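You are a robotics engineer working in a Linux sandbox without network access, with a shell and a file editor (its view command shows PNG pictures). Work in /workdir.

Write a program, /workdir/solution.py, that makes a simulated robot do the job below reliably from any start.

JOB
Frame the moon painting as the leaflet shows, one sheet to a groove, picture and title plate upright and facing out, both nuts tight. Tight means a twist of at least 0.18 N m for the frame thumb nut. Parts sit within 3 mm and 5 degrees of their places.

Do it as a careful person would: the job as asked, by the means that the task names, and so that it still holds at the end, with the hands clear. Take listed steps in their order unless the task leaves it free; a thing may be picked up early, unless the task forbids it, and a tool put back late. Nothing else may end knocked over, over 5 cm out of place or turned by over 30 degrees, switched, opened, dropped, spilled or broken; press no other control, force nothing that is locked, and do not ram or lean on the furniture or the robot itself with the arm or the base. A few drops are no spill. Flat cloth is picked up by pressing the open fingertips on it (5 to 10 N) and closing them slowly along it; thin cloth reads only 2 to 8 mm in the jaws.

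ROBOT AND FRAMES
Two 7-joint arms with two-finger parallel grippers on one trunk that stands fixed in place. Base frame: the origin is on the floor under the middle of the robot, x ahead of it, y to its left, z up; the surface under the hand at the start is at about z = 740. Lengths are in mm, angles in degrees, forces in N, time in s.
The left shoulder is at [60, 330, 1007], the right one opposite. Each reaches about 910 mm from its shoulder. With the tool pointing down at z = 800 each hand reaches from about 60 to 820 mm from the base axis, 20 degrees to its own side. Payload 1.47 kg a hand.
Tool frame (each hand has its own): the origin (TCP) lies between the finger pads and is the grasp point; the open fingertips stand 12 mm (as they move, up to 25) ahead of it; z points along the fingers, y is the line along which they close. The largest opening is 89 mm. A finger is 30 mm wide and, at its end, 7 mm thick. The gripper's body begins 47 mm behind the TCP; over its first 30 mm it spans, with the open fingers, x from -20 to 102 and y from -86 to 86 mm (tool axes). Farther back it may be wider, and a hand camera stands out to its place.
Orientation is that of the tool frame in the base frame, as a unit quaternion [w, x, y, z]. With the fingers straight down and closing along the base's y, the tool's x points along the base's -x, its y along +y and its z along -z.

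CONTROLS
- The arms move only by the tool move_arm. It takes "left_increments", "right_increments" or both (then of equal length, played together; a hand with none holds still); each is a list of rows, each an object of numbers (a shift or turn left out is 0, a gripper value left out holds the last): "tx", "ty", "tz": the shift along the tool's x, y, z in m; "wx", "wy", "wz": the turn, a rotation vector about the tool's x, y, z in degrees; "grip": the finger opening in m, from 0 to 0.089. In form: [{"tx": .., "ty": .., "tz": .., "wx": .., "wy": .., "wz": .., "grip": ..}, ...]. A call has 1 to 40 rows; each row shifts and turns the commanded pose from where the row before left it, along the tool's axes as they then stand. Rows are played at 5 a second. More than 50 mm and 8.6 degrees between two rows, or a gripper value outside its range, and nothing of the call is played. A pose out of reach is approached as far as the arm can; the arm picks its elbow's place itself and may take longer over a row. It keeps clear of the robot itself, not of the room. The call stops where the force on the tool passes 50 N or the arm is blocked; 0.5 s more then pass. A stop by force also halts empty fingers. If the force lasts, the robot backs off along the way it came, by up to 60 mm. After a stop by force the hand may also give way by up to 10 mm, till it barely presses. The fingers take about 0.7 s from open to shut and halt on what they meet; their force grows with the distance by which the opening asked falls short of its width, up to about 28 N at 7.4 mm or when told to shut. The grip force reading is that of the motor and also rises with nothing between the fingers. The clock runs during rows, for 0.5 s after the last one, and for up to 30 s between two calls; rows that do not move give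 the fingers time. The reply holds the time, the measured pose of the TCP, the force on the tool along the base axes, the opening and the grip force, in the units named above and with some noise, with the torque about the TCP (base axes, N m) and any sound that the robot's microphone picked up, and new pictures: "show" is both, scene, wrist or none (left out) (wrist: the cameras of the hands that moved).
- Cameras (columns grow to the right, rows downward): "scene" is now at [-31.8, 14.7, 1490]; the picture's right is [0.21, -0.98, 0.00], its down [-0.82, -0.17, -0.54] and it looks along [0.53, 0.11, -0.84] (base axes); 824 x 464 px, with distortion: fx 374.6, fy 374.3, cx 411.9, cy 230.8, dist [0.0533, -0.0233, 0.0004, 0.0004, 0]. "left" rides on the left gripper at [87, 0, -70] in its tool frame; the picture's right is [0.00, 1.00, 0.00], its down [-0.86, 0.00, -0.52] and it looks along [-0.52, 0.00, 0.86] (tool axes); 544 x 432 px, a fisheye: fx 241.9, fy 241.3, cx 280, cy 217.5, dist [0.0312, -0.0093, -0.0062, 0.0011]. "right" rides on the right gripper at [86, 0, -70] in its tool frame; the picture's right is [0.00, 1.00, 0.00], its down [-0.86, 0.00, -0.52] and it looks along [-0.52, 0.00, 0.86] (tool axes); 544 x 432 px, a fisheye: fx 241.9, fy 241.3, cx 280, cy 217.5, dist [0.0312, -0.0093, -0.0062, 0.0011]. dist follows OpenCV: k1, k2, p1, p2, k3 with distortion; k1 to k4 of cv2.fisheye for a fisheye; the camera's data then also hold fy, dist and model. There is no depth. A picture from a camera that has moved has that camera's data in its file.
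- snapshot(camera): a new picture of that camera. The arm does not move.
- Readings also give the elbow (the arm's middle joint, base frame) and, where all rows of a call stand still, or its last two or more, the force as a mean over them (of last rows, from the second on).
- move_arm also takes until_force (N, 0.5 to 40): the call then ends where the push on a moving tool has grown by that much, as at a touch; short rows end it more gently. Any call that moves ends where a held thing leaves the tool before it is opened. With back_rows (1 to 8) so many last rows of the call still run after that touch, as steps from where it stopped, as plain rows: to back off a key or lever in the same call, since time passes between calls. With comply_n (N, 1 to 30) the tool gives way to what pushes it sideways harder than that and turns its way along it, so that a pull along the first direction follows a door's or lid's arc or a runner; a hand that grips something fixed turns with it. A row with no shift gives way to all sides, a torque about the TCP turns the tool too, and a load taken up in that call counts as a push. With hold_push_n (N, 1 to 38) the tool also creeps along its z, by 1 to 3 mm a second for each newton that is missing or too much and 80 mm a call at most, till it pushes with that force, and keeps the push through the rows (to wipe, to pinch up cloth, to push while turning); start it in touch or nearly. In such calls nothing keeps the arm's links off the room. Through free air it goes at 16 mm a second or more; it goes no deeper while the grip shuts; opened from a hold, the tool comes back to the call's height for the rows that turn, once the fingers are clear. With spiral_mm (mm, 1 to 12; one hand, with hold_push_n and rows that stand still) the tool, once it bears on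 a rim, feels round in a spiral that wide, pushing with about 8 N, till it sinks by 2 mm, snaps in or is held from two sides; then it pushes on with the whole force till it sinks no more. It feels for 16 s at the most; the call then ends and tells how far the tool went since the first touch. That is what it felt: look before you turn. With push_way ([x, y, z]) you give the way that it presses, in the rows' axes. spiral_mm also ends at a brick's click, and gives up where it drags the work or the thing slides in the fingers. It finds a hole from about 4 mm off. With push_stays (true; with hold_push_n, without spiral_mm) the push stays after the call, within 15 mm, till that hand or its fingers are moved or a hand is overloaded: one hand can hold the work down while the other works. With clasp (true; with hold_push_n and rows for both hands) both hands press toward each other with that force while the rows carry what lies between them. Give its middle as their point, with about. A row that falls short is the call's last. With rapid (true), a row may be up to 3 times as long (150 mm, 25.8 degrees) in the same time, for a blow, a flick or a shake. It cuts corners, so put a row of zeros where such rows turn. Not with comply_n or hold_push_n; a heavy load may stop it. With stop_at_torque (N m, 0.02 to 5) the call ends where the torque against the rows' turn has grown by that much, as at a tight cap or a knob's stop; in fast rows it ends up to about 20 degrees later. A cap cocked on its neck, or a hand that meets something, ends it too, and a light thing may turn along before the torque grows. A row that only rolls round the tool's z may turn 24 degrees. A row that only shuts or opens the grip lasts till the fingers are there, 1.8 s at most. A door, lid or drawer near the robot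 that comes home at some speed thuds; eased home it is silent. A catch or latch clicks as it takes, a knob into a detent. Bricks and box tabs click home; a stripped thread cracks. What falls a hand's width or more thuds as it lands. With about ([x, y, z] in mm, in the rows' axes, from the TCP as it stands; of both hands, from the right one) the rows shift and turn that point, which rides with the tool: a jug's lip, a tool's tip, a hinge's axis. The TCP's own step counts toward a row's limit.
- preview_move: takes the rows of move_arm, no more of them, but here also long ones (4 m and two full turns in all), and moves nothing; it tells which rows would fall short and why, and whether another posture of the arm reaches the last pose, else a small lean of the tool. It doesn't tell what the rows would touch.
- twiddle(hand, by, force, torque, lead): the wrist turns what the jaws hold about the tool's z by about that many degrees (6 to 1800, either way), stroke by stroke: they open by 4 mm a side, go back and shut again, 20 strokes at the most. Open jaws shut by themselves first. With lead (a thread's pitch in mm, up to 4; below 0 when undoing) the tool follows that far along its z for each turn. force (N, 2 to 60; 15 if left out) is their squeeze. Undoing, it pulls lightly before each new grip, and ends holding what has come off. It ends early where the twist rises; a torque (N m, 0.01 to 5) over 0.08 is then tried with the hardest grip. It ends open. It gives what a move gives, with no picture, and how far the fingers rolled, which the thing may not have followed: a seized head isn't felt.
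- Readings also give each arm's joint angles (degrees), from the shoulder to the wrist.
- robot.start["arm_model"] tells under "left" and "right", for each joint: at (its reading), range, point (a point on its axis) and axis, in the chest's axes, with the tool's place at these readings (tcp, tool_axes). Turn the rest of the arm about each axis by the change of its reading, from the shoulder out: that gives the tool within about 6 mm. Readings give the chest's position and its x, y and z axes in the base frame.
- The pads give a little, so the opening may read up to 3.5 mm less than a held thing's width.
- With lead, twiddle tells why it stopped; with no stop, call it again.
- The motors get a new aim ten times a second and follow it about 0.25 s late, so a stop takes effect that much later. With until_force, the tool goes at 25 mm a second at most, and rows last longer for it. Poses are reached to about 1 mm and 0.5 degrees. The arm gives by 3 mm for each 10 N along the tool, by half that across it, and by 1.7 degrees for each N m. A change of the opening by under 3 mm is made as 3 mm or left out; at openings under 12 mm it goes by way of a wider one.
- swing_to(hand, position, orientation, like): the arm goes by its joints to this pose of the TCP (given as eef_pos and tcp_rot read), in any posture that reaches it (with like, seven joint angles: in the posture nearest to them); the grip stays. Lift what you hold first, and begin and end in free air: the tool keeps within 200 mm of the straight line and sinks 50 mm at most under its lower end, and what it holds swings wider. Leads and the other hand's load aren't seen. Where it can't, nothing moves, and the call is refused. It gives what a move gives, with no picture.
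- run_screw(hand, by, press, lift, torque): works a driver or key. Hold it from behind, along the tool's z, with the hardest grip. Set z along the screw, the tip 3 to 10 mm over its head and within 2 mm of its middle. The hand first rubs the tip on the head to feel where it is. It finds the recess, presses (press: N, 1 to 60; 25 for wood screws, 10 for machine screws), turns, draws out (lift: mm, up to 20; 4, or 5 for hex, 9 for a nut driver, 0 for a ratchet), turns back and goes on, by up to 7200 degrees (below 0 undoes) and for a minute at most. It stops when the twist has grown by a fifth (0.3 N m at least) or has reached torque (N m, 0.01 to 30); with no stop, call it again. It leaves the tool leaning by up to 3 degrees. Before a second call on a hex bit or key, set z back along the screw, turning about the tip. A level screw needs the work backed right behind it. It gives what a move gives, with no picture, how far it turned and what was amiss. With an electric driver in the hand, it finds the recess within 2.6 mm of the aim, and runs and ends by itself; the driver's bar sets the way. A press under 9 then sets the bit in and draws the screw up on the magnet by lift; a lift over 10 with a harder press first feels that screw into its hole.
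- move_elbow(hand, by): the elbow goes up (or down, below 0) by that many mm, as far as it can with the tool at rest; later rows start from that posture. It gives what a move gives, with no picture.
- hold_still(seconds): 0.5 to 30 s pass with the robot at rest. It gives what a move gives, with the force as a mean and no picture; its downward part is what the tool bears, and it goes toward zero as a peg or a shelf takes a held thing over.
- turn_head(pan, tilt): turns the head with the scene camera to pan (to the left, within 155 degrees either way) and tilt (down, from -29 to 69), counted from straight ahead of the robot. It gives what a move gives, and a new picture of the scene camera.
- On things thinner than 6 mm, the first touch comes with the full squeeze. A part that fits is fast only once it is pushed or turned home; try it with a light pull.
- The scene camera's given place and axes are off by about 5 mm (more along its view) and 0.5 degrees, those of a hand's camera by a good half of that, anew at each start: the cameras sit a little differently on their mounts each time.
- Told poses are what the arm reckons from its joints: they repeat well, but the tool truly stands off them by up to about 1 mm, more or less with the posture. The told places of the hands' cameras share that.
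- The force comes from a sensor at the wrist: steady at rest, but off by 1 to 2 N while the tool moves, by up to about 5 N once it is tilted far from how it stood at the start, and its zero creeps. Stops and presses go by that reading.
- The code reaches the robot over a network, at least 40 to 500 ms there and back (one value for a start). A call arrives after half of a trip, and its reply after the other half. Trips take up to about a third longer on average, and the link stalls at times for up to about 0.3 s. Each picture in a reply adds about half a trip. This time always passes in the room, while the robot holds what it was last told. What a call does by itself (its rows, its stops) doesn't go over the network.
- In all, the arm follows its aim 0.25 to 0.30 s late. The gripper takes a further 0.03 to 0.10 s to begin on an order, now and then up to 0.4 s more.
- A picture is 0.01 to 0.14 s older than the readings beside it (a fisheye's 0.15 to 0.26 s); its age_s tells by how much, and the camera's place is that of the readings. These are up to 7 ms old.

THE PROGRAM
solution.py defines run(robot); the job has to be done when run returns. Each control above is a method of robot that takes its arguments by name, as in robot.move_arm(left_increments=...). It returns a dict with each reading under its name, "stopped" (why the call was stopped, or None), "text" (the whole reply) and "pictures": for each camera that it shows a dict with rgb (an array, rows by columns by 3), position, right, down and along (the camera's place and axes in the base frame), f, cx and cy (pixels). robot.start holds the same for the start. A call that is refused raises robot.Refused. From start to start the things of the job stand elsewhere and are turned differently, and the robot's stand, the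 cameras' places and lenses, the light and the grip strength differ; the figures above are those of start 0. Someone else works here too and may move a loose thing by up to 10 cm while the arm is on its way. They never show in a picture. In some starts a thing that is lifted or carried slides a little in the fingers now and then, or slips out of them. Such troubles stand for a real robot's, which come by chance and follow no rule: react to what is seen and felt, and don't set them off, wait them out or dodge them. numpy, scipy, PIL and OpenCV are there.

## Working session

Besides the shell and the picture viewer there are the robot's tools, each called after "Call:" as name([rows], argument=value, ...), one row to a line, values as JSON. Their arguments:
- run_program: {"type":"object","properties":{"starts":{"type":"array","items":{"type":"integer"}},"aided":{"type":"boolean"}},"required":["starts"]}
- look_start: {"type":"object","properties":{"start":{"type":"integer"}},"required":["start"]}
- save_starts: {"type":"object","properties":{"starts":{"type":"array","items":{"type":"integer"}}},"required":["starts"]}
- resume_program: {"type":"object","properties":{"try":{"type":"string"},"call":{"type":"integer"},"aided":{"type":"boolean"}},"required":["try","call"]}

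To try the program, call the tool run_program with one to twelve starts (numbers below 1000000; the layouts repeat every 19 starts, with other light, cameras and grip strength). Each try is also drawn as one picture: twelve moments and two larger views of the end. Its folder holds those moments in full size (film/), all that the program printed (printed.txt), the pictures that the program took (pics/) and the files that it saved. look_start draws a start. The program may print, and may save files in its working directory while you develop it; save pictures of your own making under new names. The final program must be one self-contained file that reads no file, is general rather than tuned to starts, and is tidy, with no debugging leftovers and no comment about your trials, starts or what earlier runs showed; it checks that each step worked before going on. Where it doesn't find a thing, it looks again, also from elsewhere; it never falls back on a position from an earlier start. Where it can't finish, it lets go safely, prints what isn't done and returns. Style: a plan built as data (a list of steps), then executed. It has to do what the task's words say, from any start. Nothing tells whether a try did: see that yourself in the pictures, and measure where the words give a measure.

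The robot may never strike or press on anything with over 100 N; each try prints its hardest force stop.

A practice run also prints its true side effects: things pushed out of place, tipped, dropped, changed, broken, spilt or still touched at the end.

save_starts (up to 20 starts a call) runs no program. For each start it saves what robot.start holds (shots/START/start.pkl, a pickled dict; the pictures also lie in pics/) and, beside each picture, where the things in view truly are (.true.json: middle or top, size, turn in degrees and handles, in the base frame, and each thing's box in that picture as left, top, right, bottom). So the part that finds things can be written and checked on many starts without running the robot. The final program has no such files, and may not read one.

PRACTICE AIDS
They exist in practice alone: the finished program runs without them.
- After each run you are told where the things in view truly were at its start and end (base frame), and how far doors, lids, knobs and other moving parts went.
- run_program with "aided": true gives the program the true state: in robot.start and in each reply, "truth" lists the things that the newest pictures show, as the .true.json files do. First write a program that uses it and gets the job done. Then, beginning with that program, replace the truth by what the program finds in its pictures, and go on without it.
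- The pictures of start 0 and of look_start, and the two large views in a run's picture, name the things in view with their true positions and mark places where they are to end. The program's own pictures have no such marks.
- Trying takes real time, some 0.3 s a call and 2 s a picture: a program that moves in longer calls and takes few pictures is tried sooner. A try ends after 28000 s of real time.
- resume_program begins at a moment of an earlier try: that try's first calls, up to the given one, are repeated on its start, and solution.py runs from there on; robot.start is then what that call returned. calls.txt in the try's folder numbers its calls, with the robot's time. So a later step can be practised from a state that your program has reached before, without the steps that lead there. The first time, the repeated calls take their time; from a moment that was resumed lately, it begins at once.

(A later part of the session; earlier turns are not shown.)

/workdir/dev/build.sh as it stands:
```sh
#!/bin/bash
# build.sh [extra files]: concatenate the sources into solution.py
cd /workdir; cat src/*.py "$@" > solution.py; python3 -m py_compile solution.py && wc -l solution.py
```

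```bash
cd /workdir && cat src/80_steps* src/90_plan* dev/x_log.py
```

```text
# ---------------------------------------------------------------- the steps

# The path along which a part is rubbed over the rim of its pocket or slot, and how far it is turned to and fro.
RUBS = {SIDE: (((0, 0), (0, 0), (1.2, 0), (0, 1.2), (-1.2, 0), (0, -1.2), (0, 0)), 2.0),
        PLATE: (((0, 0), (0, 0), (0, 2), (0, -2), (1.2, -2), (1.2, 2), (-1.2, 2), (-1.2, -2), (0, 0)), 0.7)}
THREAD = 6.0                        # how far a nut has to be screwed down


class Odds:
    """How likely a seat is to be off from where the pictures put it, across the frame and along it."""

    SPACING = 0.25
    SPOTS = grid(np.arange(-2.5, 2.6, SPACING), np.arange(-6, 6.1, SPACING))
    PLAY = vec(0.9, 1.1)            # how far off a part may be and still go in

    def __init__(self):
        self.odds = (1 + (self.SPOTS ** 2).sum(-1) / 4) ** -2.5
        self.errors = [vec(0, 0)]   # by how much the hand came off its aims

    def aim(self):
        best = ndimage.gaussian_filter(self.odds, 0.7 * self.PLAY / self.SPACING).argmax()
        return self.SPOTS.reshape(-1, 2)[best] - np.mean(self.errors, 0)

    def rule_out(self, aim, reached, bearing):
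        """Take in a try that failed. A part that bore on one end was probably too far toward that end."""
        self.errors.append(np.clip(reached - aim, -1, 1))
        across, along = np.moveaxis((aim + self.errors[-1] - self.SPOTS) / self.PLAY, 2, 0)
        self.odds *= 1 - 0.8 * np.exp(-across ** 4 - along ** 4)
        self.odds *= 1 + 0.7 * np.tanh(bearing / 50) * np.tanh(along / 1.5) * np.exp(-(across / 2) ** 2)


class Insert:
    """A step: lower a part onto its seat on the foot.

    hover is the height over the seat at which it is lined up. aside is how far behind that the hand has to be
    for its camera to see the frame past the part.
    """

    def __init__(self, title, name, seat, hover, turns=(0,), aside=0.0):
        self.title, self.name, self.seat = title, name, seat
        self.hover, self.turns, self.aside = hover, turns, aside

    def is_done(self, scene):
        return scene.fitted(self.seat) is not None

    def attempt(self, worker):
        scene, parts = worker.scene, worker.scene.free(self.name)
        if not parts:
            raise Trouble(f'no {self.name} is to be seen')
        for part in parts:
            if not part.sure:
                worker.inspect(part)
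        shape, goals = parts[0].shape, np.array([scene.foot @ self.seat @ turn(Z, yaw) for yaw in self.turns])
        ready = [part for part in parts if part.ready]
        move = worker.choose(ready, FITTING[shape], goals, self.hover, release=24 * (shape is SHEET))
        if move is None:
            worker.set_right(parts[0])
            return
        seat = inverse(scene.foot) @ move.goal
        worker.take(move)
        worker.carry(raised(scene.foot @ shift(self.aside) @ seat, self.hover + 16))
        try:
            self.fit(worker, seat)
        except Slipped:
            if self.height(worker, seat) > self.hover - 8:
                raise
            worker.part_with()      # it was on its way in, and may have dropped onto its seat
            worker.withdraw(move.hand)
        else:
            worker.let_go()
        move.part.seat = seat
        scene.move_foot(scene.foot)
        worker.confirm(move.part, move.hand)

    def fit(self, worker, seat):
        """Try for the seat, each time where the tries before leave it likeliest."""
        hand, shape, odds = worker.move.hand, worker.move.part.shape, Odds()
        for _ in range(12):
            self.line_up(worker, seat)
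            free, aim = hand.wrench, odds.aim()
            if self.lower(worker, shift(*aim) @ seat):
                return
            reached = self.off_seat(worker, seat)[:2]
            odds.rule_out(aim, reached, self.bearing_point(worker, free) if shape is SHEET else 0)
        hand.move(raised(hand.aim, self.hover - self.height(worker, seat)), 8)
        raise Trouble(f'the {self.name} does not go in')

    def line_up(self, worker, seat):
        """Bring the held part over its seat, by pictures that show both."""
        scene, hand = worker.scene, worker.move.hand
        if self.height(worker, seat) < self.hover - 3:
            hand.move(raised(hand.aim, self.hover - self.height(worker, seat)), 8)
        for tried in range(4):
            wanted = raised(scene.foot @ shift(self.aside) @ seat, self.hover) @ inverse(worker.held)
            if tried and distance(hand.aim, wanted) < 2.5 and angle(hand.aim, wanted) < 1:
                break
            if hand.settle(wanted, until_force=4):      # it has slid down in the fingers
                sag = max(self.height(worker, seat) - self.hover + 8, 0)
                worker.held = inverse(hand.pose) @ raised(hand.pose @ worker.held, -sag)
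                hand.move(raised(hand.aim, 10))
            view = hand.look()
            if not scene.track_foot([view], [box.at(hand.pose) for box in worker.load(hand)], search=True):
                raise Trouble('the frame is not where it was')
            worker.sight_held(view)
        if self.aside:
            hand.settle(raised(scene.foot @ seat, self.hover) @ inverse(worker.held))

    def off_seat(self, worker, seat):
        """Where the held part is from its seat, in the foot's axes."""
        return (inverse(worker.scene.foot) @ worker.move.hand.pose @ worker.held - seat)[:3, 3]

    def height(self, worker, seat):
        return self.off_seat(worker, seat)[2]

    def lower(self, worker, seat):
        """Lower the held part to where it can be let go. False if it is stopped before that."""
        hand, shape = worker.move.hand, worker.move.part.shape
        goal, force = worker.scene.foot @ seat @ inverse(worker.held), 3.5
        release, slack = 0.0, 4.0 if shape is RAIL else 2.5
        if shape is SHEET:
            tips = min(box.at(inverse(worker.held)).skin(50)[:, 2].min() for box in finger_boxes(14))
            release = SHEET.high[2] - tips + 2
        for _ in range(4):
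            heights = np.arange(release - 2.5 * (shape is not SHEET), self.height(worker, seat), 3)[::-1]
            hand.follow([raised(goal, height) for height in heights], until_force=force)
            height = self.height(worker, seat)
            if height - release < slack:
                return True
            bottom = seat[2, 3] + height + shape.low[2]
            if shape in RUBS and height < 8:
                return self.find_pocket(worker, seat)
            if shape is PLATE or shape is SHEET and bottom > SIDE_TOP - 8:
                break
            if bottom > ROD_TOP - 14:
                hand.press(8)
                if shape is not NUT and self.height(worker, seat) > height - 1.5:
                    hand.press(6, spiral_mm=2.5)
                if shape is NUT or self.height(worker, seat) < slack:
                    return self.height(worker, seat) < slack
                goal = shift(*0.6 * (hand.pose @ worker.held - goal @ worker.held)[:2, 3]) @ goal
            elif force == 10:
                break
            force = 10
        return False

    def find_pocket(self, worker, seat):
        """Rub a side or the plate over the foot until it has sunk in. True if it has."""
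        path, yaw = RUBS[worker.move.part.shape]
        for slide in np.diff(path, axis=0):
            worker.rub(4.5, worker.scene.foot[:3, :2] @ slide, yaw)
            if self.height(worker, seat) < 3.5:
                worker.move.hand.press(5)
                break
        return self.height(worker, seat) < 2.5

    def bearing_point(self, worker, free):
        """Where along the frame the held part bears on it. free is the wrench without any touch."""
        hand, foot = worker.move.hand, worker.scene.foot
        for _ in range(5):
            hand.follow([raised(hand.aim, -0.7)] * 2)
            if (push := hand.wrench - free)[2] > 1.6:
                return 1000 * push[3:] @ foot[:3, 0] / push[2] + (inverse(foot) @ hand.pose)[1, 3]
        return 0.0


class Tighten:
    """A step: screw down the nut that sits on a rod."""

    def __init__(self, title, seat):
        self.title, self.seat = title, seat

    def is_done(self, scene):
        return scene.fitted(self.seat).tight

    def attempt(self, worker):
        nut = worker.scene.fitted(self.seat)
        hand = self.surround(worker, nut)
        for _ in range(5):
            if stopped := hand.call('twiddle', hand=hand.name, by=1300, force=15, torque=0.25, lead=1.0):
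                break
        nut.seat = raised(nut.seat, self.seat[2, 3] - nut.seat[2, 3])
        worker.scene.move_foot(worker.scene.foot)
        nut.tight = 'rose to the torque' in stopped
        hand.grip(44)
        hand.move(raised(hand.aim, 35))
        worker.confirm(nut, hand)

    def surround(self, worker, nut):
        """Bring the open fingers of the better placed hand round the nut. Gives that hand."""
        poses = np.array([levelled(nut.pose) @ pointing_down(0, 0, 20.5, yaw) for yaw in range(0, 360, 15)])
        costs = np.array([hand.effort(raised(poses, 35)) + np.abs(hand.roll(poses)) / 90 for hand in worker.hands])
        number, yaw = np.unravel_index(costs.argmin(), costs.shape)
        hand, goal = worker.hands[number], poses[yaw]
        if not worker.travel(hand, raised(goal, 35)):
            raise Trouble('the nut is out of reach')
        hand.grip(44)
        hand.settle(raised(goal, 20))
        view = hand.look()
        worker.scene.track_foot([view])
        T, fit = locate(NUT.edges, nut.pose, [view], [], (2, 2, 2, 0.1, 0.1, 1))
        goal[:2, 3] = (at_height(T, nut.pose[2, 3], view.eye) if fit.support > 0.5 else nut.pose)[:2, 3]
        hand.follow([raised(goal, height) for height in range(18, -1, -3)], until_force=5)
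        return hand


# ---------------------------------------------------------------- the plan

NUT_SEATS = [shift(FRAME_X, y, SIDE_TOP + 14 + 7) for y in (ROD_Y, -ROD_Y)]

PLAN = [
    Insert('left side', 'side', level(FRAME_X, POCKET_Y, FLOOR + 56, -90), hover=145),
    Insert('right side', 'side', level(FRAME_X, -POCKET_Y, FLOOR + 56, 90), hover=145),
    *[Insert(name, name, shift(FRAME_X + x, 0, FOOT_TOP + 52.5), hover=115)
      for name, x in zip(('backing board', 'painting', 'mount', 'pane'), GROOVES)],
    Insert('top rail', 'rail', shift(FRAME_X, 0, SIDE_TOP + 7), hover=35, turns=(0, 180), aside=55),
    Insert('left nut', 'nut', raised(NUT_SEATS[0], THREAD), hover=16, turns=range(0, 360, 15)),
    Tighten('left nut tight', NUT_SEATS[0]),
    Insert('right nut', 'nut', raised(NUT_SEATS[1], THREAD), hover=16, turns=range(0, 360, 15)),
    Tighten('right nut tight', NUT_SEATS[1]),
    Insert('title plate', 'plate', shift(SLOT_X, 0, FLOOR + 11), hover=16),
]


def execute(plan, worker):
    """Work at the first step that is not done, until none is left. After a trouble, recover first."""
    attempts, upset = dict.fromkeys(plan, 0), False
    while step := next((step for step in plan if not step.is_done(worker.scene)), None):
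        attempts[step] += 1
        if attempts[step] > 20:
            raise Trouble(f'the step "{step.title}" keeps failing')
        try:
            if upset:
                worker.recover()
            else:
                step.attempt(worker)
            upset = False
        except Trouble as trouble:
            print(f'{step.title}: {trouble}; looking again.')
            worker.take_note(trouble)
            upset = True


def run(robot):
    worker = Worker(robot)
    try:
        worker.survey()
        execute(PLAN, worker)
    except Trouble as trouble:
        left = itertools.dropwhile(lambda step: worker.scene and step.is_done(worker.scene), PLAN)
        print(f'Stopped: {trouble}. Not done: {", ".join(step.title for step in left)}.')
    worker.finish()


import pickle, sys, time, traceback
np.set_printoptions(precision=1,suppress=True,linewidth=200)
LOG=open('log.txt','w');ALL=open('all.txt','w');PICS=[];REC=[];CALLS=[0];W=[];T0=time.time()
def log(*a): print('[%d]'%CALLS[0],*a,file=LOG,flush=True)
_print=print
def say(*a): _print(*a); _print('[%d] SAY'%CALLS[0],*a,file=LOG,flush=True)
def print(*a,**k):
    if k: _print(*a,**k)
    else: say(*a)
_call=Hand.call
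def call(self,control,**k):
    try: return _call(self,control,**k)
    finally:
        CALLS[0]+=1;r=self.reply;rows=k.get(self.name+'_increments',[])
        _print(CALLS[0],self.name[0],sys._getframe(2).f_code.co_name,sys._getframe(3).f_code.co_name,len(rows),np.round(self.pose[:3,3],1).tolist(),np.round(turn_vector(self.pose@DOWN),2).tolist(),self.reading('joint angles').round().tolist(),file=ALL,flush=True)
        if r.get('stopped') or r.get('sound') or control!='move_arm' or 'until_force' in k or 'hold_push_n' in k or 'stop_at_torque' in k or np.linalg.norm(self.reading('contact_force'))>5 or self.reading('elbow')[2]<1000 or any('grip' in q for q in rows):
            log('  t%.0f'%r['t'],self.name[0],control[:4],len(rows),' '.join('%s=%s'%(q[:6],k[q]) for q in k if 'increments' not in q and q not in('hand','push_way','position','orientation')),'p',self.pose[:3,3],'F',self.reading('contact_force'),'T',self.reading('wrist_torque').round(2).tolist(),'op',self.opening,'elb %.0f'%self.reading('elbow')[2],(r.get('stopped') or '').replace('the force on the tool changed by as much as was asked','TOUCH').replace(' (left hand)','').replace(' (right hand)','').split('; the commanded')[0][:150],r.get('sound') or '')
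Hand.call=call
_look=Hand.look
def look(self):
    v=_look(self);v.n=len(PICS);v.truth=self.reply.get('truth') or [];v.hand=self.name
    PICS.append(dict(hand=self.name,picture=v.picture,opening=v.opening,truth=v.truth,told=self.mount.told,error=self.mount.error.copy(),why=sys._getframe(1).f_code.co_name,t=self.reply['t']));return v
Hand.look=look
SHAPES={'SIDE':SIDE,'RAIL':RAIL,'NUT':NUT,'SHEET':SHEET,'PLATE':PLATE,'FOOT':FOOT}
_locate=locate
def locate(edges,T,views,blockers,spread,reaches=(8,5,3,2,2),pivot=None):
    R,fit=_locate(edges,T,views,blockers,spread,reaches,pivot);who=sys._getframe(1).f_code.co_name
    if who=='fit_from': who='foot/'+sys._getframe(2+(sys._getframe(2).f_code.co_name=='<listcomp>')+1).f_code.co_name
    if who not in('pin_down','find_flat') and views:
        name=next((n for n,s in SHAPES.items() if s.edges is edges),'FOOT' if who.startswith('foot') else 'other');d=inverse(T)@R;e=''
        C=R@shift(z=77) if name=='FOOT' else R
        ts=[t for t in getattr(views[-1],'truth',[]) if np.linalg.norm(C[:3,3]-t['centre'])<25 and 'board' not in t['name'][8:] or t['name']=='backing board' and np.linalg.norm(C[:3,3]-t['centre'])<25]
        if ts:
            t=min(ts,key=lambda t:np.linalg.norm(C[:3,3]-t['centre']));e='err %s tilt %.1f/%d'%(C[:3,3]-t['centre'],min(tilt(R),180-tilt(R)),t['tilt'])
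        if who=='in_stand' or sys._getframe(2).f_code.co_name=='in_stand': STAND.append((R,fit.support,fit.count,e))
        elif who=='sight_held': HELD.append((R,fit.support,fit.count,e))
        else: log(who,name,'v',[v.n for v in views if hasattr(v,'n')][:3],'sup %.2f n %d'%(fit.support,fit.count),'d',(R-T)[:3,3],'%.1f'%angle(R,T),e)
        REC.append(dict(who=who,name=name,rows=edges.rows if name in('other','FOOT') and edges is not FRAME_EDGES else None,T=T,R=R,views=[getattr(v,'n',-1) for v in views],blockers=[(b.low,b.high,b.T) for b in blockers],spread=spread,reaches=reaches,pivot=pivot,support=fit.support))
    return R,fit
HELD=[]
_sh=Worker.sight_held
def sight_held(self,view,*a):
    HELD.clear();old=self.held
    try: return _sh(self,view,*a)
    finally:
        R=view.tool@self.held;h=min(HELD,key=lambda h:distance(h[0],R)+angle(h[0],R));d=self.held@inverse(old)
        log('held v',view.n,'sup %.2f n %d x%d'%(h[1],h[2],len(HELD)),'d',(self.held-old)[:3,3],turn_vector(d),h[3])
Worker.sight_held=sight_held
STAND=[]
_is=Scene.in_stand
def in_stand(self,part,views):
    STAND.clear();T,s=_is(self,part,views);h=max(STAND,key=lambda h:h[1])
    log('stand',part.name,[v.n for v in views][:3],'sup',[round(h[1],2) for h in STAND],'d',(T-part.pose)[:3,3],h[3]);return T,s
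Scene.in_stand=in_stand
_bp=Insert.bearing_point
def bearing_point(self,w,free):
    r=_bp(self,w,free);log('BEARS %.0f'%r,(w.move.hand.wrench-free).round(2).tolist());return r
Insert.bearing_point=bearing_point
_lo=Insert.lower
def lower(self,w,seat):
    r=_lo(self,w,seat);h=w.move.hand;log('LOWER',self.name,r,'aim',(seat-self.seat)[:2,3],'at',(inverse(w.scene.foot)@h.pose@w.held-self.seat)[:3,3],'turn',turn_vector(h.pose@w.held@inverse(w.scene.foot@seat)));return r
Insert.lower=lower
_take=Worker.take
def take(self,m):
    log('TAKE',m.part.name,m.hand.name,'lean %.0f>%.0f'%(tilt(m.pick@DOWN),tilt(m.stops[-1]@DOWN)),'slant %.0f op %.0f'%(angle(m.grasp.T,m.grasp.entry),m.grasp.opening),'feels'*m.grasp.feels,'w',m.grasp.width,'cost %.1f'%m.grasp.cost,'at',(inverse(self.scene.board)@m.part.pose)[:3,3],'tilt %.0f'%tilt(m.part.pose),'to',(inverse(self.scene.board)@m.goal)[:3,3],'t%.0f'%tilt(m.goal),'cpu %.0f'%time.process_time());return _take(self,m)
Worker.take=take
_fl=Scene.find_loose
def find_loose(self,views):
    r=_fl(self,views);log('FOUND',[(p.name,(inverse(self.board)@p.pose)[:3,3].round().tolist(),round(float(tilt(p.pose))),bool(p.sure)) for p in self.parts if p.seat is None and p.shape is not SHEET and not p.stand],'missing',r);return r
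Scene.find_loose=find_loose
TN={'backing board':'backing board','painting':'moon painting','mount':'window mount','pane':'acrylic pane','plate':'title plate'}
_ff=Scene.find_flat
def find_flat(self,part,views,scatters=()):
    T0=part.pose;r=_ff(self,part,views,scatters);t=[t for v in views for t in v.truth if t['name']==TN[part.name]]
    log('FLAT',part.name,r,'v',[v.n for v in views],'at',(inverse(self.board)@part.pose)[:3,3],'normal %.0f'%np.degrees(np.arccos(abs(part.pose[2,0]))),'stand'*bool(part.stand),t and 'err %s tilt %.0f/%d'%(part.pose[:3,3]-t[0]['centre'],tilt(part.pose),t[0]['tilt']))
    REC.append(dict(who='flat',name=part.name,T=T0,R=part.pose,views=[v.n for v in views],found=r));return r
Scene.find_flat=find_flat
_of=Scene.orient_flat
def orient_flat(self,part,views):
    _of(self,part,views);t=[t for v in views for t in v.truth if t['name']==TN[part.name]]
    if part.name in SIGNS: log('ORIENT',part.name,[round(float(SIGNS[part.name][0](v,part.pose,self.board)),2) for v in views if unit(part.pose[:3,3]-v.eye)@part.pose[:3,0]>0.3],'tilt %.0f/%s'%(tilt(part.pose),t and t[0]['tilt']),'facing %.1f'%(part.pose[:3,0]@self.board[:3,0]))
Scene.orient_flat=orient_flat
_ch=Worker.choose
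def choose(self,parts,*a,**k):
    m=_ch(self,parts,*a,**k)
    if m is None and parts:
        log('NO MOVE',parts[0].name,len(a[1]));REC.append(dict(who='nomove',name=parts[0].name,views=[],foot=self.scene.foot,parts=[(p.name,p.pose,p.seat,p is parts[0]) for p in self.scene.parts]))
    return m
Worker.choose=choose
_fn=Scene.find_near
def find_near(self,part,views):
    r=_fn(self,part,views);ts=[t for v in views for t in v.truth if np.linalg.norm(part.pose[:3,3]-t['centre'])<20]
    t=ts and min(ts,key=lambda t:np.linalg.norm(part.pose[:3,3]-t['centre']))
    log('NEAR',part.name,bool(r),'v',[v.n for v in views],'at',(inverse(self.board)@part.pose)[:3,3],'tilt %.0f'%tilt(part.pose),t and 'err %s /%d'%(part.pose[:3,3]-t['centre'],t['tilt']));return r
Scene.find_near=find_near
_init=Worker.__init__
def init(self,robot): _init(self,robot);W.append(self)
Worker.__init__=init
_run=run
def run(robot):
    try: _run(robot)
    except Exception: _print(traceback.format_exc()[-700:]);log(traceback.format_exc())
    sc=W[0].scene
    for p in PICS:
        p['picture']=dict(p['picture']);p['picture']['rgb']=cv2.imencode('.png',np.ascontiguousarray(p['picture']['rgb']))[1]
    pickle.dump(dict(pics=PICS,rec=REC,errors={h.name:h.mount.error for h in W[0].hands},board=sc and sc.board,foot=sc and sc.foot,leaflet=sc and sc.leaflet),open('rec.pkl','wb'))
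    log('END real %.0f cpu %.0f pics %d'%(time.time()-T0,time.process_time(),len(PICS)))
```

```bash
cd /workdir && dev/build.sh dev/x_log.py
```

```text
2323 solution.py
```

Call:
run_program(starts=[67,68,69,70,71,72,73,74,75,76,77,78], aided=true)

```text
start 67: the program ran to its end; ended at 1163 s after 394 calls; force stops 0; side effects: none; picture: runs/038_start67/film.png
truly, at the start (base frame, mm): frame foot middle [513.0, 130.0, 829.0], turned -91.0 degrees; grooved frame side middle [604.0, 241.0, 808.0], turned 31.0 degrees; grooved frame side middle [376.0, 23.0, 808.0], turned 128.0 degrees; backing board middle [545.0, 420.0, 808.0], turned -91.0 degrees; moon painting middle [435.0, -158.0, 808.0], turned -91.0 degrees; window mount middle [445.0, 422.0, 808.0], turned -91.0 degrees; acrylic pane middle [541.0, -160.0, 808.0], turned -91.0 degrees; frame top rail middle [392.0, 168.0, 759.0], turned 67.0 degrees; title plate middle [365.0, -57.0, 767.0], turned -91.0 degrees; frame thumb nut middle [510.0, 270.0, 759.0], turned -17.0 degrees; frame thumb nut middle [506.0, -25.0, 759.0], turned -106.0 degrees; picture frame board middle [483.0, 131.0, 757.0], turned -91.0 degrees; picture frame leaflet middle [764.0, 131.0, 873.0], turned -91.0 degrees
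truly, at the end (base frame, mm): frame foot middle [518.0, 132.0, 829.0], turned -91.0 degrees; grooved frame side middle [524.0, 50.0, 824.0], turned 88.0 degrees; grooved frame side middle [528.0, 213.0, 824.0], turned -91.0 degrees; moon painting middle [530.0, 131.0, 826.0], turned -91.0 degrees; window mount middle [523.0, 132.0, 826.0], turned -91.0 degrees; acrylic pane middle [516.0, 132.0, 826.0], turned -91.0 degrees; frame top rail middle [526.0, 132.0, 887.0], turned -91.0 degrees; title plate middle [486.0, 132.0, 779.0], turned -91.0 degrees; frame thumb nut middle [524.0, 48.0, 901.0], turned -54.0 degrees; frame thumb nut middle [528.0, 215.0, 901.0], turned -123.0 degrees
left nut: the nut is not where it was; looking again.

start 68: the program ran to its end; ended at 1446 s after 532 calls; force stops 0; side effects: none; picture: runs/038_start68/film.png
truly, at the start (base frame, mm): frame foot middle [526.0, 263.0, 829.0], turned -89.0 degrees; grooved frame side middle [550.0, 104.0, 808.0], turned -134.0 degrees; grooved frame side middle [346.0, 231.0, 808.0], turned -102.0 degrees; backing board middle [549.0, 554.0, 808.0], turned -89.0 degrees; moon painting middle [457.0, -27.0, 808.0], turned -89.0 degrees; window mount middle [449.0, 553.0, 808.0], turned -89.0 degrees; acrylic pane middle [562.0, -26.0, 808.0], turned -89.0 degrees; frame top rail middle [411.0, 262.0, 759.0], turned -89.0 degrees; title plate middle [383.0, 72.0, 767.0], turned -89.0 degrees; frame thumb nut middle [417.0, 426.0, 759.0], turned 162.0 degrees; frame thumb nut middle [628.0, 182.0, 759.0], turned 41.0 degrees; picture frame board middle [496.0, 263.0, 757.0], turned -89.0 degrees
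truly, at the end (base frame, mm): frame foot middle [526.0, 263.0, 829.0], turned -89.0 degrees; grooved frame side middle [534.0, 182.0, 824.0], turned 91.0 degrees; grooved frame side middle [533.0, 345.0, 824.0], turned -89.0 degrees; moon painting middle [537.0, 263.0, 826.0], turned -89.0 degrees; window mount middle [531.0, 263.0, 826.0], turned -89.0 degrees; acrylic pane middle [524.0, 263.0, 826.0], turned -89.0 degrees; frame top rail middle [534.0, 263.0, 887.0], turned -89.0 degrees; title plate middle [493.0, 263.0, 779.0], turned -89.0 degrees; frame thumb nut middle [535.0, 180.0, 901.0], turned -123.0 degrees; frame thumb nut middle [533.0, 347.0, 901.0], turned 117.0 degrees
right side: it slipped out of the left hand; looking again.
top rail: it slipped out of the left hand; looking again.
left nut: it slipped out of the left hand; looking again.
right nut: it slipped out of the left hand; looking again.

start 69: the program ran to its end; ended at 2465 s after 981 calls; force stops 0; side effects: none; picture: runs/038_start69/film.png
truly, at the start (base frame, mm): frame foot middle [410.0, 253.0, 829.0], turned -91.0 degrees; grooved frame side middle [238.0, 380.0, 808.0], turned -91.0 degrees; grooved frame side middle [527.0, 295.0, 808.0], turned -107.0 degrees; backing board middle [443.0, 543.0, 808.0], turned -91.0 degrees; moon painting middle [332.0, -35.0, 808.0], turned -91.0 degrees; window mount middle [343.0, 545.0, 808.0], turned -91.0 degrees; acrylic pane middle [437.0, -37.0, 808.0], turned -91.0 degrees; frame top rail middle [295.0, 255.0, 759.0], turned -91.0 degrees; title plate middle [262.0, 66.0, 767.0], turned -91.0 degrees; frame thumb nut middle [389.0, 433.0, 759.0], turned 12.0 degrees; frame thumb nut middle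 [517.0, 218.0, 759.0], turned 127.0 degrees; picture frame board middle [380.0, 254.0, 757.0], turned -91.0 degrees; picture frame leaflet middle [707.0, 149.0, 873.0], turned -78.0 degrees
truly, at the end (base frame, mm): frame foot middle [409.0, 255.0, 829.0], turned -92.0 degrees; grooved frame side middle [419.0, 336.0, 824.0], turned -92.0 degrees; grooved frame side middle [415.0, 174.0, 824.0], turned 89.0 degrees; moon painting middle [421.0, 255.0, 826.0], turned -92.0 degrees; window mount middle [414.0, 256.0, 826.0], turned -92.0 degrees; acrylic pane middle [407.0, 255.0, 826.0], turned -92.0 degrees; frame top rail middle [417.0, 255.0, 887.0], turned -91.0 degrees; title plate middle [262.0, 66.0, 767.0], turned -91.0 degrees; frame thumb nut middle [423.0, 453.0, 759.0], turned -124.0 degrees; frame thumb nut middle [419.0, 338.0, 901.0], turned 180.0 degrees
top rail: it slipped out of the left hand; looking again.
left nut: it slipped out of the left hand; looking again.
left nut: it slipped out of the left hand; looking again.
right nut: the nut cannot be taken where it is; looking again.
right nut: the nut cannot be taken where it is; looking again.
right nut: the nut cannot be taken where it is; looking again.
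right nut: the nut cannot be taken where it is; looking again.
right nut: the nut cannot be taken where it is; looking again.
right nut: the nut cannot be taken where it is; looking again.
right nut: the nut cannot be taken where it is; looking again.
right nut: the nut cannot be taken where it is; looking again.
right nut: the nut cannot be taken where it is; looking again.
right nut: the nut cannot be taken where it is; looking again.
Stopped: the step "right nut" keeps failing. Not done: right nut, right nut tight, title plate.

start 70: the program ran to its end; ended at 1038 s after 327 calls; force stops 0; side effects: none; picture: runs/038_start70/film.png
truly, at the start (base frame, mm): frame foot middle [423.0, 168.0, 829.0], turned -91.0 degrees; grooved frame side middle [538.0, 200.0, 808.0], turned -111.0 degrees; grooved frame side middle [501.0, 118.0, 808.0], turned -35.0 degrees; backing board middle [456.0, 457.0, 808.0], turned -91.0 degrees; moon painting middle [343.0, -121.0, 808.0], turned -91.0 degrees; window mount middle [356.0, 459.0, 808.0], turned -91.0 degrees; acrylic pane middle [449.0, -123.0, 808.0], turned -91.0 degrees; frame top rail middle [308.0, 170.0, 759.0], turned -91.0 degrees; title plate middle [274.0, -19.0, 767.0], turned -91.0 degrees; frame thumb nut middle [376.0, 334.0, 759.0], turned -91.0 degrees; frame thumb nut middle [245.0, 230.0, 759.0], turned 141.0 degrees; picture frame board middle [393.0, 168.0, 757.0], turned -91.0 degrees; picture frame leaflet middle [712.0, 218.0, 873.0], turned -93.0 degrees
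truly, at the end (base frame, mm): frame foot middle [424.0, 168.0, 829.0], turned -92.0 degrees; grooved frame side middle [434.0, 249.0, 824.0], turned -92.0 degrees; grooved frame side middle [430.0, 87.0, 824.0], turned 88.0 degrees; moon painting middle [435.0, 168.0, 826.0], turned -92.0 degrees; window mount middle [428.0, 168.0, 826.0], turned -92.0 degrees; acrylic pane middle [423.0, 168.0, 826.0], turned -91.0 degrees; frame top rail middle [431.0, 168.0, 887.0], turned -92.0 degrees; title plate middle [392.0, 170.0, 779.0], turned -91.0 degrees; frame thumb nut middle [429.0, 85.0, 901.0], turned 15.0 degrees; frame thumb nut middle [434.0, 251.0, 901.0], turned 121.0 degrees

start 71: the program ran to its end; ended at 1056 s after 323 calls; force stops 0; side effects: none; picture: runs/038_start71/film.png
truly, at the start (base frame, mm): frame foot middle [415.0, 104.0, 829.0], turned -90.0 degrees; grooved frame side middle [498.0, 385.0, 808.0], turned -120.0 degrees; grooved frame side middle [393.0, -64.0, 808.0], turned -113.0 degrees; backing board middle [443.0, 394.0, 808.0], turned -90.0 degrees; moon painting middle [342.0, -186.0, 808.0], turned -90.0 degrees; window mount middle [343.0, 394.0, 808.0], turned -90.0 degrees; acrylic pane middle [447.0, -186.0, 808.0], turned -90.0 degrees; frame top rail middle [294.0, 64.0, 759.0], turned -97.0 degrees; title plate middle [270.0, -86.0, 767.0], turned -90.0 degrees; frame thumb nut middle [316.0, 195.0, 759.0], turned 134.0 degrees; frame thumb nut middle [531.0, 95.0, 759.0], turned -118.0 degrees; picture frame board middle [385.0, 104.0, 757.0], turned -90.0 degrees; picture frame leaflet middle [699.0, 115.0, 873.0], turned -96.0 degrees
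truly, at the end (base frame, mm): frame foot middle [416.0, 104.0, 829.0], turned -90.0 degrees; grooved frame side middle [424.0, 23.0, 824.0], turned 89.0 degrees; grooved frame side middle [425.0, 185.0, 824.0], turned -90.0 degrees; moon painting middle [428.0, 105.0, 826.0], turned -91.0 degrees; window mount middle [421.0, 104.0, 826.0], turned -90.0 degrees; acrylic pane middle [415.0, 103.0, 826.0], turned -90.0 degrees; frame top rail middle [425.0, 104.0, 887.0], turned -90.0 degrees; title plate middle [384.0, 105.0, 779.0], turned -90.0 degrees; frame thumb nut middle [425.0, 187.0, 901.0], turned 116.0 degrees; frame thumb nut middle [424.0, 20.0, 901.0], turned -55.0 degrees

start 72: the program ran to its end; ended at 2356 s after 1354 calls; force stops 0; side effects: none; picture: runs/038_start72/film.png
truly, at the start (base frame, mm): frame foot middle [470.0, 101.0, 829.0], turned -88.0 degrees; grooved frame side middle [335.0, 397.0, 808.0], turned -164.0 degrees; grooved frame side middle [293.0, 10.0, 808.0], turned 100.0 degrees; backing board middle [487.0, 392.0, 808.0], turned -88.0 degrees; moon painting middle [407.0, -192.0, 808.0], turned -88.0 degrees; window mount middle [387.0, 388.0, 808.0], turned -88.0 degrees; acrylic pane middle [513.0, -188.0, 808.0], turned -88.0 degrees; frame top rail middle [350.0, 130.0, 759.0], turned 91.0 degrees; title plate middle [332.0, -94.0, 767.0], turned -88.0 degrees; frame thumb nut middle [453.0, 257.0, 759.0], turned 9.0 degrees; frame thumb nut middle [412.0, -43.0, 759.0], turned 63.0 degrees; picture frame board middle [440.0, 100.0, 757.0], turned -88.0 degrees; picture frame leaflet middle [742.0, 66.0, 873.0], turned -90.0 degrees
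truly, at the end (base frame, mm): frame foot middle [470.0, 100.0, 829.0], turned -89.0 degrees; grooved frame side middle [476.0, 181.0, 824.0], turned -89.0 degrees; grooved frame side middle [481.0, 18.0, 824.0], turned 92.0 degrees; backing board middle [488.0, 100.0, 826.0], turned -89.0 degrees; moon painting middle [475.0, 99.0, 826.0], turned -89.0 degrees; window mount middle [393.0, 397.0, 808.0], turned 92.0 degrees; acrylic pane middle [515.0, -188.0, 808.0], turned -88.0 degrees; frame top rail middle [350.0, 130.0, 759.0], turned 91.0 degrees; title plate middle [332.0, -94.0, 767.0], turned -88.0 degrees; frame thumb nut middle [453.0, 257.0, 759.0], turned 9.0 degrees; frame thumb nut middle [412.0, -43.0, 759.0], turned 63.0 degrees
mount: it slipped out of the left hand; looking again.
mount: the mount does not go in; looking again.
mount: the mount does not go in; looking again.
mount: the mount does not go in; looking again.
mount: it slipped out of the left hand; looking again.
mount: the mount does not go in; looking again.
mount: it slipped out of the left hand; looking again.
mount: the mount does not go in; looking again.
mount: the mount does not go in; looking again.
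mount: the mount does not go in; looking again.
Stopped: the step "mount" keeps failing. Not done: mount, pane, top rail, left nut, left nut tight, right nut, right nut tight, title plate.

start 73: the program ran to its end; ended at 1295 s after 509 calls; force stops 0; side effects: none; picture: runs/038_start73/film.png
truly, at the start (base frame, mm): frame foot middle [515.0, 110.0, 829.0], turned -90.0 degrees; grooved frame side middle [720.0, -72.0, 758.0], turned -97.0 degrees; grooved frame side middle [634.0, 207.0, 808.0], turned -100.0 degrees; backing board middle [542.0, 400.0, 808.0], turned -90.0 degrees; moon painting middle [442.0, -180.0, 808.0], turned -90.0 degrees; window mount middle [442.0, 400.0, 808.0], turned -90.0 degrees; acrylic pane middle [547.0, -180.0, 808.0], turned -90.0 degrees; frame top rail middle [392.0, 63.0, 759.0], turned -68.0 degrees; title plate middle [370.0, -80.0, 767.0], turned -90.0 degrees; frame thumb nut middle [376.0, 276.0, 759.0], turned 80.0 degrees; frame thumb nut middle [313.0, 215.0, 750.0], turned 16.0 degrees; picture frame board middle [485.0, 110.0, 757.0], turned -90.0 degrees; picture frame leaflet middle [780.0, 217.0, 873.0], turned -87.0 degrees
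truly, at the end (base frame, mm): frame foot middle [513.0, 112.0, 829.0], turned -92.0 degrees; grooved frame side middle [518.0, 30.0, 824.0], turned 88.0 degrees; grooved frame side middle [523.0, 193.0, 824.0], turned -91.0 degrees; moon painting middle [524.0, 112.0, 826.0], turned -92.0 degrees; window mount middle [518.0, 111.0, 826.0], turned -92.0 degrees; acrylic pane middle [511.0, 112.0, 826.0], turned -92.0 degrees; frame top rail middle [521.0, 111.0, 887.0], turned -92.0 degrees; title plate middle [480.0, 112.0, 779.0], turned -92.0 degrees; frame thumb nut middle [523.0, 195.0, 901.0], turned 65.0 degrees; frame thumb nut middle [518.0, 28.0, 901.0], turned 48.0 degrees

start 74: the program ran to its end; ended at 1056 s after 400 calls; force stops 0; side effects: none; picture: runs/038_start74/film.png
truly, at the start (base frame, mm): frame foot middle [470.0, 149.0, 829.0], turned -90.0 degrees; grooved frame side middle [580.0, 404.0, 808.0], turned -59.0 degrees; grooved frame side middle [581.0, 161.0, 808.0], turned -143.0 degrees; backing board middle [495.0, 439.0, 808.0], turned -90.0 degrees; moon painting middle [400.0, -142.0, 808.0], turned -90.0 degrees; window mount middle [395.0, 438.0, 808.0], turned -90.0 degrees; acrylic pane middle [505.0, -141.0, 808.0], turned -90.0 degrees; frame top rail middle [352.0, 134.0, 759.0], turned 104.0 degrees; title plate middle [327.0, -42.0, 767.0], turned -90.0 degrees; frame thumb nut middle [371.0, 324.0, 759.0], turned 23.0 degrees; frame thumb nut middle [382.0, -26.0, 759.0], turned 144.0 degrees; picture frame board middle [440.0, 149.0, 757.0], turned -90.0 degrees
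truly, at the end (base frame, mm): frame foot middle [472.0, 149.0, 829.0], turned -89.0 degrees; grooved frame side middle [480.0, 231.0, 824.0], turned -89.0 degrees; grooved frame side middle [481.0, 68.0, 824.0], turned 91.0 degrees; moon painting middle [484.0, 150.0, 826.0], turned -90.0 degrees; window mount middle [478.0, 150.0, 826.0], turned -89.0 degrees; acrylic pane middle [471.0, 149.0, 826.0], turned -89.0 degrees; frame top rail middle [480.0, 150.0, 887.0], turned 91.0 degrees; title plate middle [440.0, 150.0, 779.0], turned -89.0 degrees; frame thumb nut middle [479.0, 233.0, 901.0], turned 5.0 degrees; frame thumb nut middle [481.0, 66.0, 901.0], turned 143.0 degrees
right nut: it slipped out of the left hand; looking again.

start 75: the program ran to its end; ended at 1071 s after 403 calls; force stops 0; side effects: none; picture: runs/038_start75/film.png
truly, at the start (base frame, mm): frame foot middle [513.0, 141.0, 829.0], turned -90.0 degrees; grooved frame side middle [332.0, 396.0, 808.0], turned 31.0 degrees; grooved frame side middle [620.0, 94.0, 808.0], turned 133.0 degrees; backing board middle [539.0, 431.0, 808.0], turned -90.0 degrees; moon painting middle [441.0, -149.0, 808.0], turned -90.0 degrees; window mount middle [440.0, 431.0, 808.0], turned -90.0 degrees; acrylic pane middle [546.0, -149.0, 808.0], turned -90.0 degrees; frame top rail middle [374.0, 110.0, 759.0], turned 85.0 degrees; title plate middle [369.0, -49.0, 767.0], turned -90.0 degrees; frame thumb nut middle [391.0, 313.0, 759.0], turned 27.0 degrees; frame thumb nut middle [616.0, -14.0, 759.0], turned 121.0 degrees; picture frame board middle [483.0, 141.0, 757.0], turned -90.0 degrees
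truly, at the end (base frame, mm): frame foot middle [513.0, 136.0, 829.0], turned -90.0 degrees; grooved frame side middle [521.0, 218.0, 824.0], turned -90.0 degrees; grooved frame side middle [521.0, 55.0, 824.0], turned 90.0 degrees; moon painting middle [525.0, 135.0, 826.0], turned -90.0 degrees; window mount middle [518.0, 136.0, 826.0], turned -90.0 degrees; acrylic pane middle [511.0, 136.0, 826.0], turned -89.0 degrees; frame top rail middle [521.0, 136.0, 887.0], turned 90.0 degrees; title plate middle [481.0, 136.0, 779.0], turned -90.0 degrees; frame thumb nut middle [521.0, 220.0, 901.0], turned 14.0 degrees; frame thumb nut middle [522.0, 53.0, 901.0], turned 102.0 degrees
top rail: it slipped out of the left hand; looking again.
left nut: the nut is not where it was; looking again.

start 76: the program ran to its end; ended at 1348 s after 539 calls; force stops 0; side effects: none; picture: runs/038_start76/film.png
truly, at the start (base frame, mm): frame foot middle [422.0, 89.0, 829.0], turned -89.0 degrees; grooved frame side middle [595.0, 52.0, 791.0], turned 90.0 degrees; grooved frame side middle [597.0, -87.0, 789.0], turned 1.0 degrees; backing board middle [445.0, 379.0, 808.0], turned -89.0 degrees; moon painting middle [353.0, -202.0, 808.0], turned -89.0 degrees; window mount middle [345.0, 378.0, 808.0], turned -89.0 degrees; acrylic pane middle [458.0, -201.0, 808.0], turned -89.0 degrees; frame top rail middle [283.0, 79.0, 759.0], turned 92.0 degrees; title plate middle [279.0, -103.0, 767.0], turned -89.0 degrees; frame thumb nut middle [318.0, 220.0, 759.0], turned 105.0 degrees; frame thumb nut middle [487.0, -101.0, 759.0], turned 19.0 degrees; picture frame board middle [392.0, 88.0, 757.0], turned -89.0 degrees; picture frame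 leaflet middle [710.0, 122.0, 873.0], turned -93.0 degrees
truly, at the end (base frame, mm): frame foot middle [421.0, 95.0, 829.0], turned -89.0 degrees; grooved frame side middle [428.0, 176.0, 824.0], turned -90.0 degrees; grooved frame side middle [430.0, 14.0, 824.0], turned 91.0 degrees; moon painting middle [433.0, 95.0, 826.0], turned -89.0 degrees; window mount middle [426.0, 96.0, 826.0], turned -90.0 degrees; acrylic pane middle [419.0, 95.0, 826.0], turned -89.0 degrees; frame top rail middle [430.0, 95.0, 887.0], turned 91.0 degrees; title plate middle [389.0, 95.0, 779.0], turned -90.0 degrees; frame thumb nut middle [428.0, 178.0, 901.0], turned 89.0 degrees; frame thumb nut middle [430.0, 11.0, 901.0], turned 3.0 degrees
right nut: the nut is not where it was; looking again.

start 77: the program ran to its end; ended at 1765 s after 777 calls; force stops 0; side effects: none; picture: runs/038_start77/film.png
truly, at the start (base frame, mm): frame foot middle [570.0, 110.0, 829.0], turned -92.0 degrees; grooved frame side middle [397.0, 174.0, 808.0], turned 112.0 degrees; grooved frame side middle [400.0, 85.0, 808.0], turned 5.0 degrees; backing board middle [605.0, 399.0, 808.0], turned -92.0 degrees; moon painting middle [489.0, -178.0, 808.0], turned -92.0 degrees; window mount middle [505.0, 402.0, 808.0], turned -92.0 degrees; acrylic pane middle [595.0, -180.0, 808.0], turned -92.0 degrees; frame top rail middle [455.0, 113.0, 759.0], turned -92.0 degrees; title plate middle [420.0, -76.0, 767.0], turned -92.0 degrees; frame thumb nut middle [570.0, 280.0, 759.0], turned 95.0 degrees; frame thumb nut middle [478.0, -33.0, 759.0], turned -145.0 degrees; picture frame board middle [540.0, 111.0, 757.0], turned -92.0 degrees
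truly, at the end (base frame, mm): frame foot middle [570.0, 110.0, 829.0], turned -92.0 degrees; grooved frame side middle [581.0, 191.0, 824.0], turned -91.0 degrees; grooved frame side middle [576.0, 28.0, 824.0], turned 88.0 degrees; moon painting middle [582.0, 109.0, 826.0], turned -92.0 degrees; window mount middle [575.0, 110.0, 826.0], turned 88.0 degrees; acrylic pane middle [569.0, 110.0, 826.0], turned -92.0 degrees; frame top rail middle [578.0, 110.0, 887.0], turned -92.0 degrees; title plate middle [539.0, 111.0, 779.0], turned -92.0 degrees; frame thumb nut middle [581.0, 193.0, 901.0], turned 79.0 degrees; frame thumb nut middle [576.0, 26.0, 901.0], turned -162.0 degrees
mount: it slipped out of the left hand; looking again.
top rail: it slipped out of the left hand; looking again.
title plate: it slipped out of the right hand; looking again.
title plate: it slipped out of the right hand; looking again.

start 78: the program ran to its end; ended at 1255 s after 479 calls; force stops 0; side effects: none; picture: runs/038_start78/film.png
truly, at the start (base frame, mm): frame foot middle [464.0, 81.0, 829.0], turned -91.0 degrees; grooved frame side middle [653.0, -74.0, 788.0], turned 175.0 degrees; grooved frame side middle [437.0, -93.0, 808.0], turned 142.0 degrees; backing board middle [495.0, 371.0, 808.0], turned -91.0 degrees; moon painting middle [387.0, -208.0, 808.0], turned -91.0 degrees; window mount middle [395.0, 372.0, 808.0], turned -91.0 degrees; acrylic pane middle [492.0, -209.0, 808.0], turned -91.0 degrees; frame top rail middle [349.0, 83.0, 759.0], turned -91.0 degrees; title plate middle [316.0, -107.0, 767.0], turned -91.0 degrees; frame thumb nut middle [449.0, 223.0, 759.0], turned -109.0 degrees; frame thumb nut middle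 [574.0, 10.0, 759.0], turned 177.0 degrees; picture frame board middle [434.0, 82.0, 757.0], turned -91.0 degrees; picture frame leaflet middle [782.0, 74.0, 873.0], turned -99.0 degrees
truly, at the end (base frame, mm): frame foot middle [462.0, 81.0, 829.0], turned -92.0 degrees; grooved frame side middle [467.0, 0.0, 824.0], turned 88.0 degrees; grooved frame side middle [473.0, 162.0, 824.0], turned -92.0 degrees; moon painting middle [473.0, 81.0, 826.0], turned -92.0 degrees; window mount middle [467.0, 82.0, 826.0], turned -92.0 degrees; acrylic pane middle [460.0, 82.0, 826.0], turned -92.0 degrees; frame top rail middle [470.0, 80.0, 887.0], turned -92.0 degrees; title plate middle [431.0, 82.0, 779.0], turned -92.0 degrees; frame thumb nut middle [468.0, -3.0, 901.0], turned -155.0 degrees; frame thumb nut middle [473.0, 164.0, 901.0], turned 156.0 degrees
right side: it slipped out of the right hand; looking again.
```

```bash
cd /workdir && cat dev/lg.sh; grep -n "SAY\|TAKE\|FOUND\|NEAR\|NO MOVE" runs/038_start69/log.txt | cut -c1-220 | sed -n 1,60p
```

```text
#!/bin/bash
# lg.sh run [from [to]]: short log
awk -v a=${2:-28} -v b=${3:-9999} '{n=substr($1,2)+0; if(n>=a&&n<=b||$1!~/^\[/)print}' /workdir/runs/$1/log.txt | grep -v "move 2  p" | sed -E 's/ +/ /g; s/\[ /[/g; s/ \]/]/g; s/-0\.([] ])/0\1/g; s/ elb [0-9]+//; s/stopped in row/row/' | cut -c1-${W:-150}
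12:[27] FOUND [('rail', [-85.0, 0.0, 7.0], 0, True), ('side', [146.0, 44.0, 56.0], 0, True), ('side', [-145.0, 123.0, 56.0], 0, True), ('nut', [137.0, -33.0, 7.0], 0, True), ('nut', [5.0, 179.0, 7.0], 0, True)] missing [
13:[28] TAKE side left lean 0>0 slant 0 op 60  w 36 cost 0.0 at [-145.5  123.    56.1] tilt 0 to [38.  81.9 72. ] t0 cpu 21
30:[46] TAKE side left lean 0>0 slant 0 op 60  w 36 cost 0.0 at [145.9  44.   56. ] tilt 0 to [ 37.5 -82.1  71.9] t0 cpu 22
47:[64] TAKE backing board left lean 0>0 slant 0 op 28  w 2 cost 0.0 at [ 57.1 290.2  56.7] tilt 4 to [47.6 -0.7 73.8] t0 cpu 23
60:[80] TAKE painting left lean 0>0 slant 0 op 28  w 2 cost 0.0 at [ -42.9 -290.3   57. ] tilt 4 to [42.  -0.6 74.1] t0 cpu 23
73:[96] TAKE mount left lean 0>0 slant 0 op 28  w 2 cost 0.0 at [-42.  290.2  56.4] tilt 2 to [35.4 -1.2 74. ] t0 cpu 23
86:[112] TAKE pane left lean 0>0 slant 0 op 28  w 2 cost 0.0 at [  62.5 -289.9   57. ] tilt 3 to [28.6 -0.5 74. ] t0 cpu 24
105:[134] TAKE rail left lean 0>0 slant 0 op 64  w 40 cost 0.0 at [-85.    0.1   6.7] tilt 0 to [ 38.2  -1.  134.9] t0 cpu 24
112:[143] SAY top rail: it slipped out of the left hand; looking again.
115:[170] FOUND [('rail', [-85.0, 1.0, 7.0], 0, True), ('nut', [5.0, 179.0, 7.0], 0, True), ('nut', [137.0, -33.0, 7.0], 0, True)] missing []
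117:[172] TAKE rail left lean 0>0 slant 0 op 64  w 40 cost 0.0 at [-85.1   0.8   6.9] tilt 0 to [ 38.7  -0.7 135. ] t0 cpu 28
138:[191] TAKE nut left lean 0>0 slant 0 op 46  w 26 cost 0.0 at [  4.8 179.1   7.1] tilt 0 to [ 38.8  82.9 155.1] t0 cpu 30
145:[200] SAY left nut: it slipped out of the left hand; looking again.
148:[227] FOUND [('nut', [137.0, -33.0, 7.0], 0, True), ('nut', [38.0, 200.0, 7.0], 180, False)] missing []
153:[240] NEAR nut True v [69, 70, 71, 72] at [ 38.9 200.    7.2] tilt 180 err [ 0.1 -0.5 -0.4] /180
154:[240] TAKE nut left lean 0>0 slant 0 op 46  w 26 cost 0.0 at [136.9 -33.3   7. ] tilt 0 to [ 39.4  82.9 155.3] t0 cpu 44
161:[249] SAY left nut: it slipped out of the left hand; looking again.
164:[276] FOUND [('nut', [39.0, 200.0, 7.0], 180, False), ('nut', [128.0, -36.0, 7.0], 0, True)] missing []
170:[290] NEAR nut True v [87, 88, 89, 90] at [ 38.9 200.    7.2] tilt 180 err [ 0.1 -0.4 -0.4] /180
171:[290] TAKE nut left lean 0>0 slant 0 op 46  w 26 cost 0.0 at [128.5 -35.6   7. ] tilt 0 to [ 39.3  82.9 155.3] t0 cpu 53
203:[316] NO MOVE nut 24
204:[316] NO MOVE nut 72
205:[316] NO MOVE nut 576
206:[316] NO MOVE nut 576
207:[316] SAY right nut: the nut cannot be taken where it is; looking again.
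210:[343] FOUND [('nut', [39.0, 200.0, 7.0], 180, False)] missing []
215:[356] NEAR nut True v [109, 110, 111, 112] at [ 38.7 200.    7.3] tilt 180 err [-0.1 -0.4 -0.3] /180
216:[356] NO MOVE nut 24
217:[356] NO MOVE nut 72
218:[356] NO MOVE nut 576
219:[356] NO MOVE nut 576
220:[356] SAY right nut: the nut cannot be taken where it is; looking again.
222:[382] FOUND [('nut', [38.0, 200.0, 7.0], 180, False)] missing []
228:[396] NEAR nut True v [125, 126, 127, 128] at [ 38.8 199.9   7.3] tilt 180 err [ 0.  -0.5 -0.3] /180
229:[396] NO MOVE nut 24
230:[396] NO MOVE nut 72
231:[396] NO MOVE nut 576
232:[396] NO MOVE nut 576
233:[396] SAY right nut: the nut cannot be taken where it is; looking again.
235:[422] FOUND [('nut', [39.0, 200.0, 7.0], 180, False)] missing []
240:[435] NEAR nut True v [141, 142, 143, 144] at [ 38.7 200.    7.3] tilt 180 err [-0.1 -0.5 -0.3] /180
241:[435] NO MOVE nut 24
242:[435] NO MOVE nut 72
243:[435] NO MOVE nut 576
244:[435] NO MOVE nut 576
245:[435] SAY right nut: the nut cannot be taken where it is; looking again.
247:[461] FOUND [('nut', [39.0, 200.0, 7.0], 180, False)] missing []
253:[475] NEAR nut True v [157, 158, 159, 160] at [ 38.6 199.9   7.3] tilt 180 err [-0.1 -0.5 -0.3] /180
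254:[475] NO MOVE nut 24
255:[475] NO MOVE nut 72
256:[475] NO MOVE nut 576
257:[475] NO MOVE nut 576
258:[475] SAY right nut: the nut cannot be taken where it is; looking again.
260:[501] FOUND [('nut', [39.0, 200.0, 7.0], 180, False)] missing []
265:[514] NEAR nut True v [173, 174, 175, 176] at [ 38.8 199.9   7.3] tilt 180 err [-0.  -0.6 -0.3] /180
266:[514] NO MOVE nut 24
267:[514] NO MOVE nut 72
268:[514] NO MOVE nut 576
269:[514] NO MOVE nut 576
270:[514] SAY right nut: the nut cannot be taken where it is; looking again.
```

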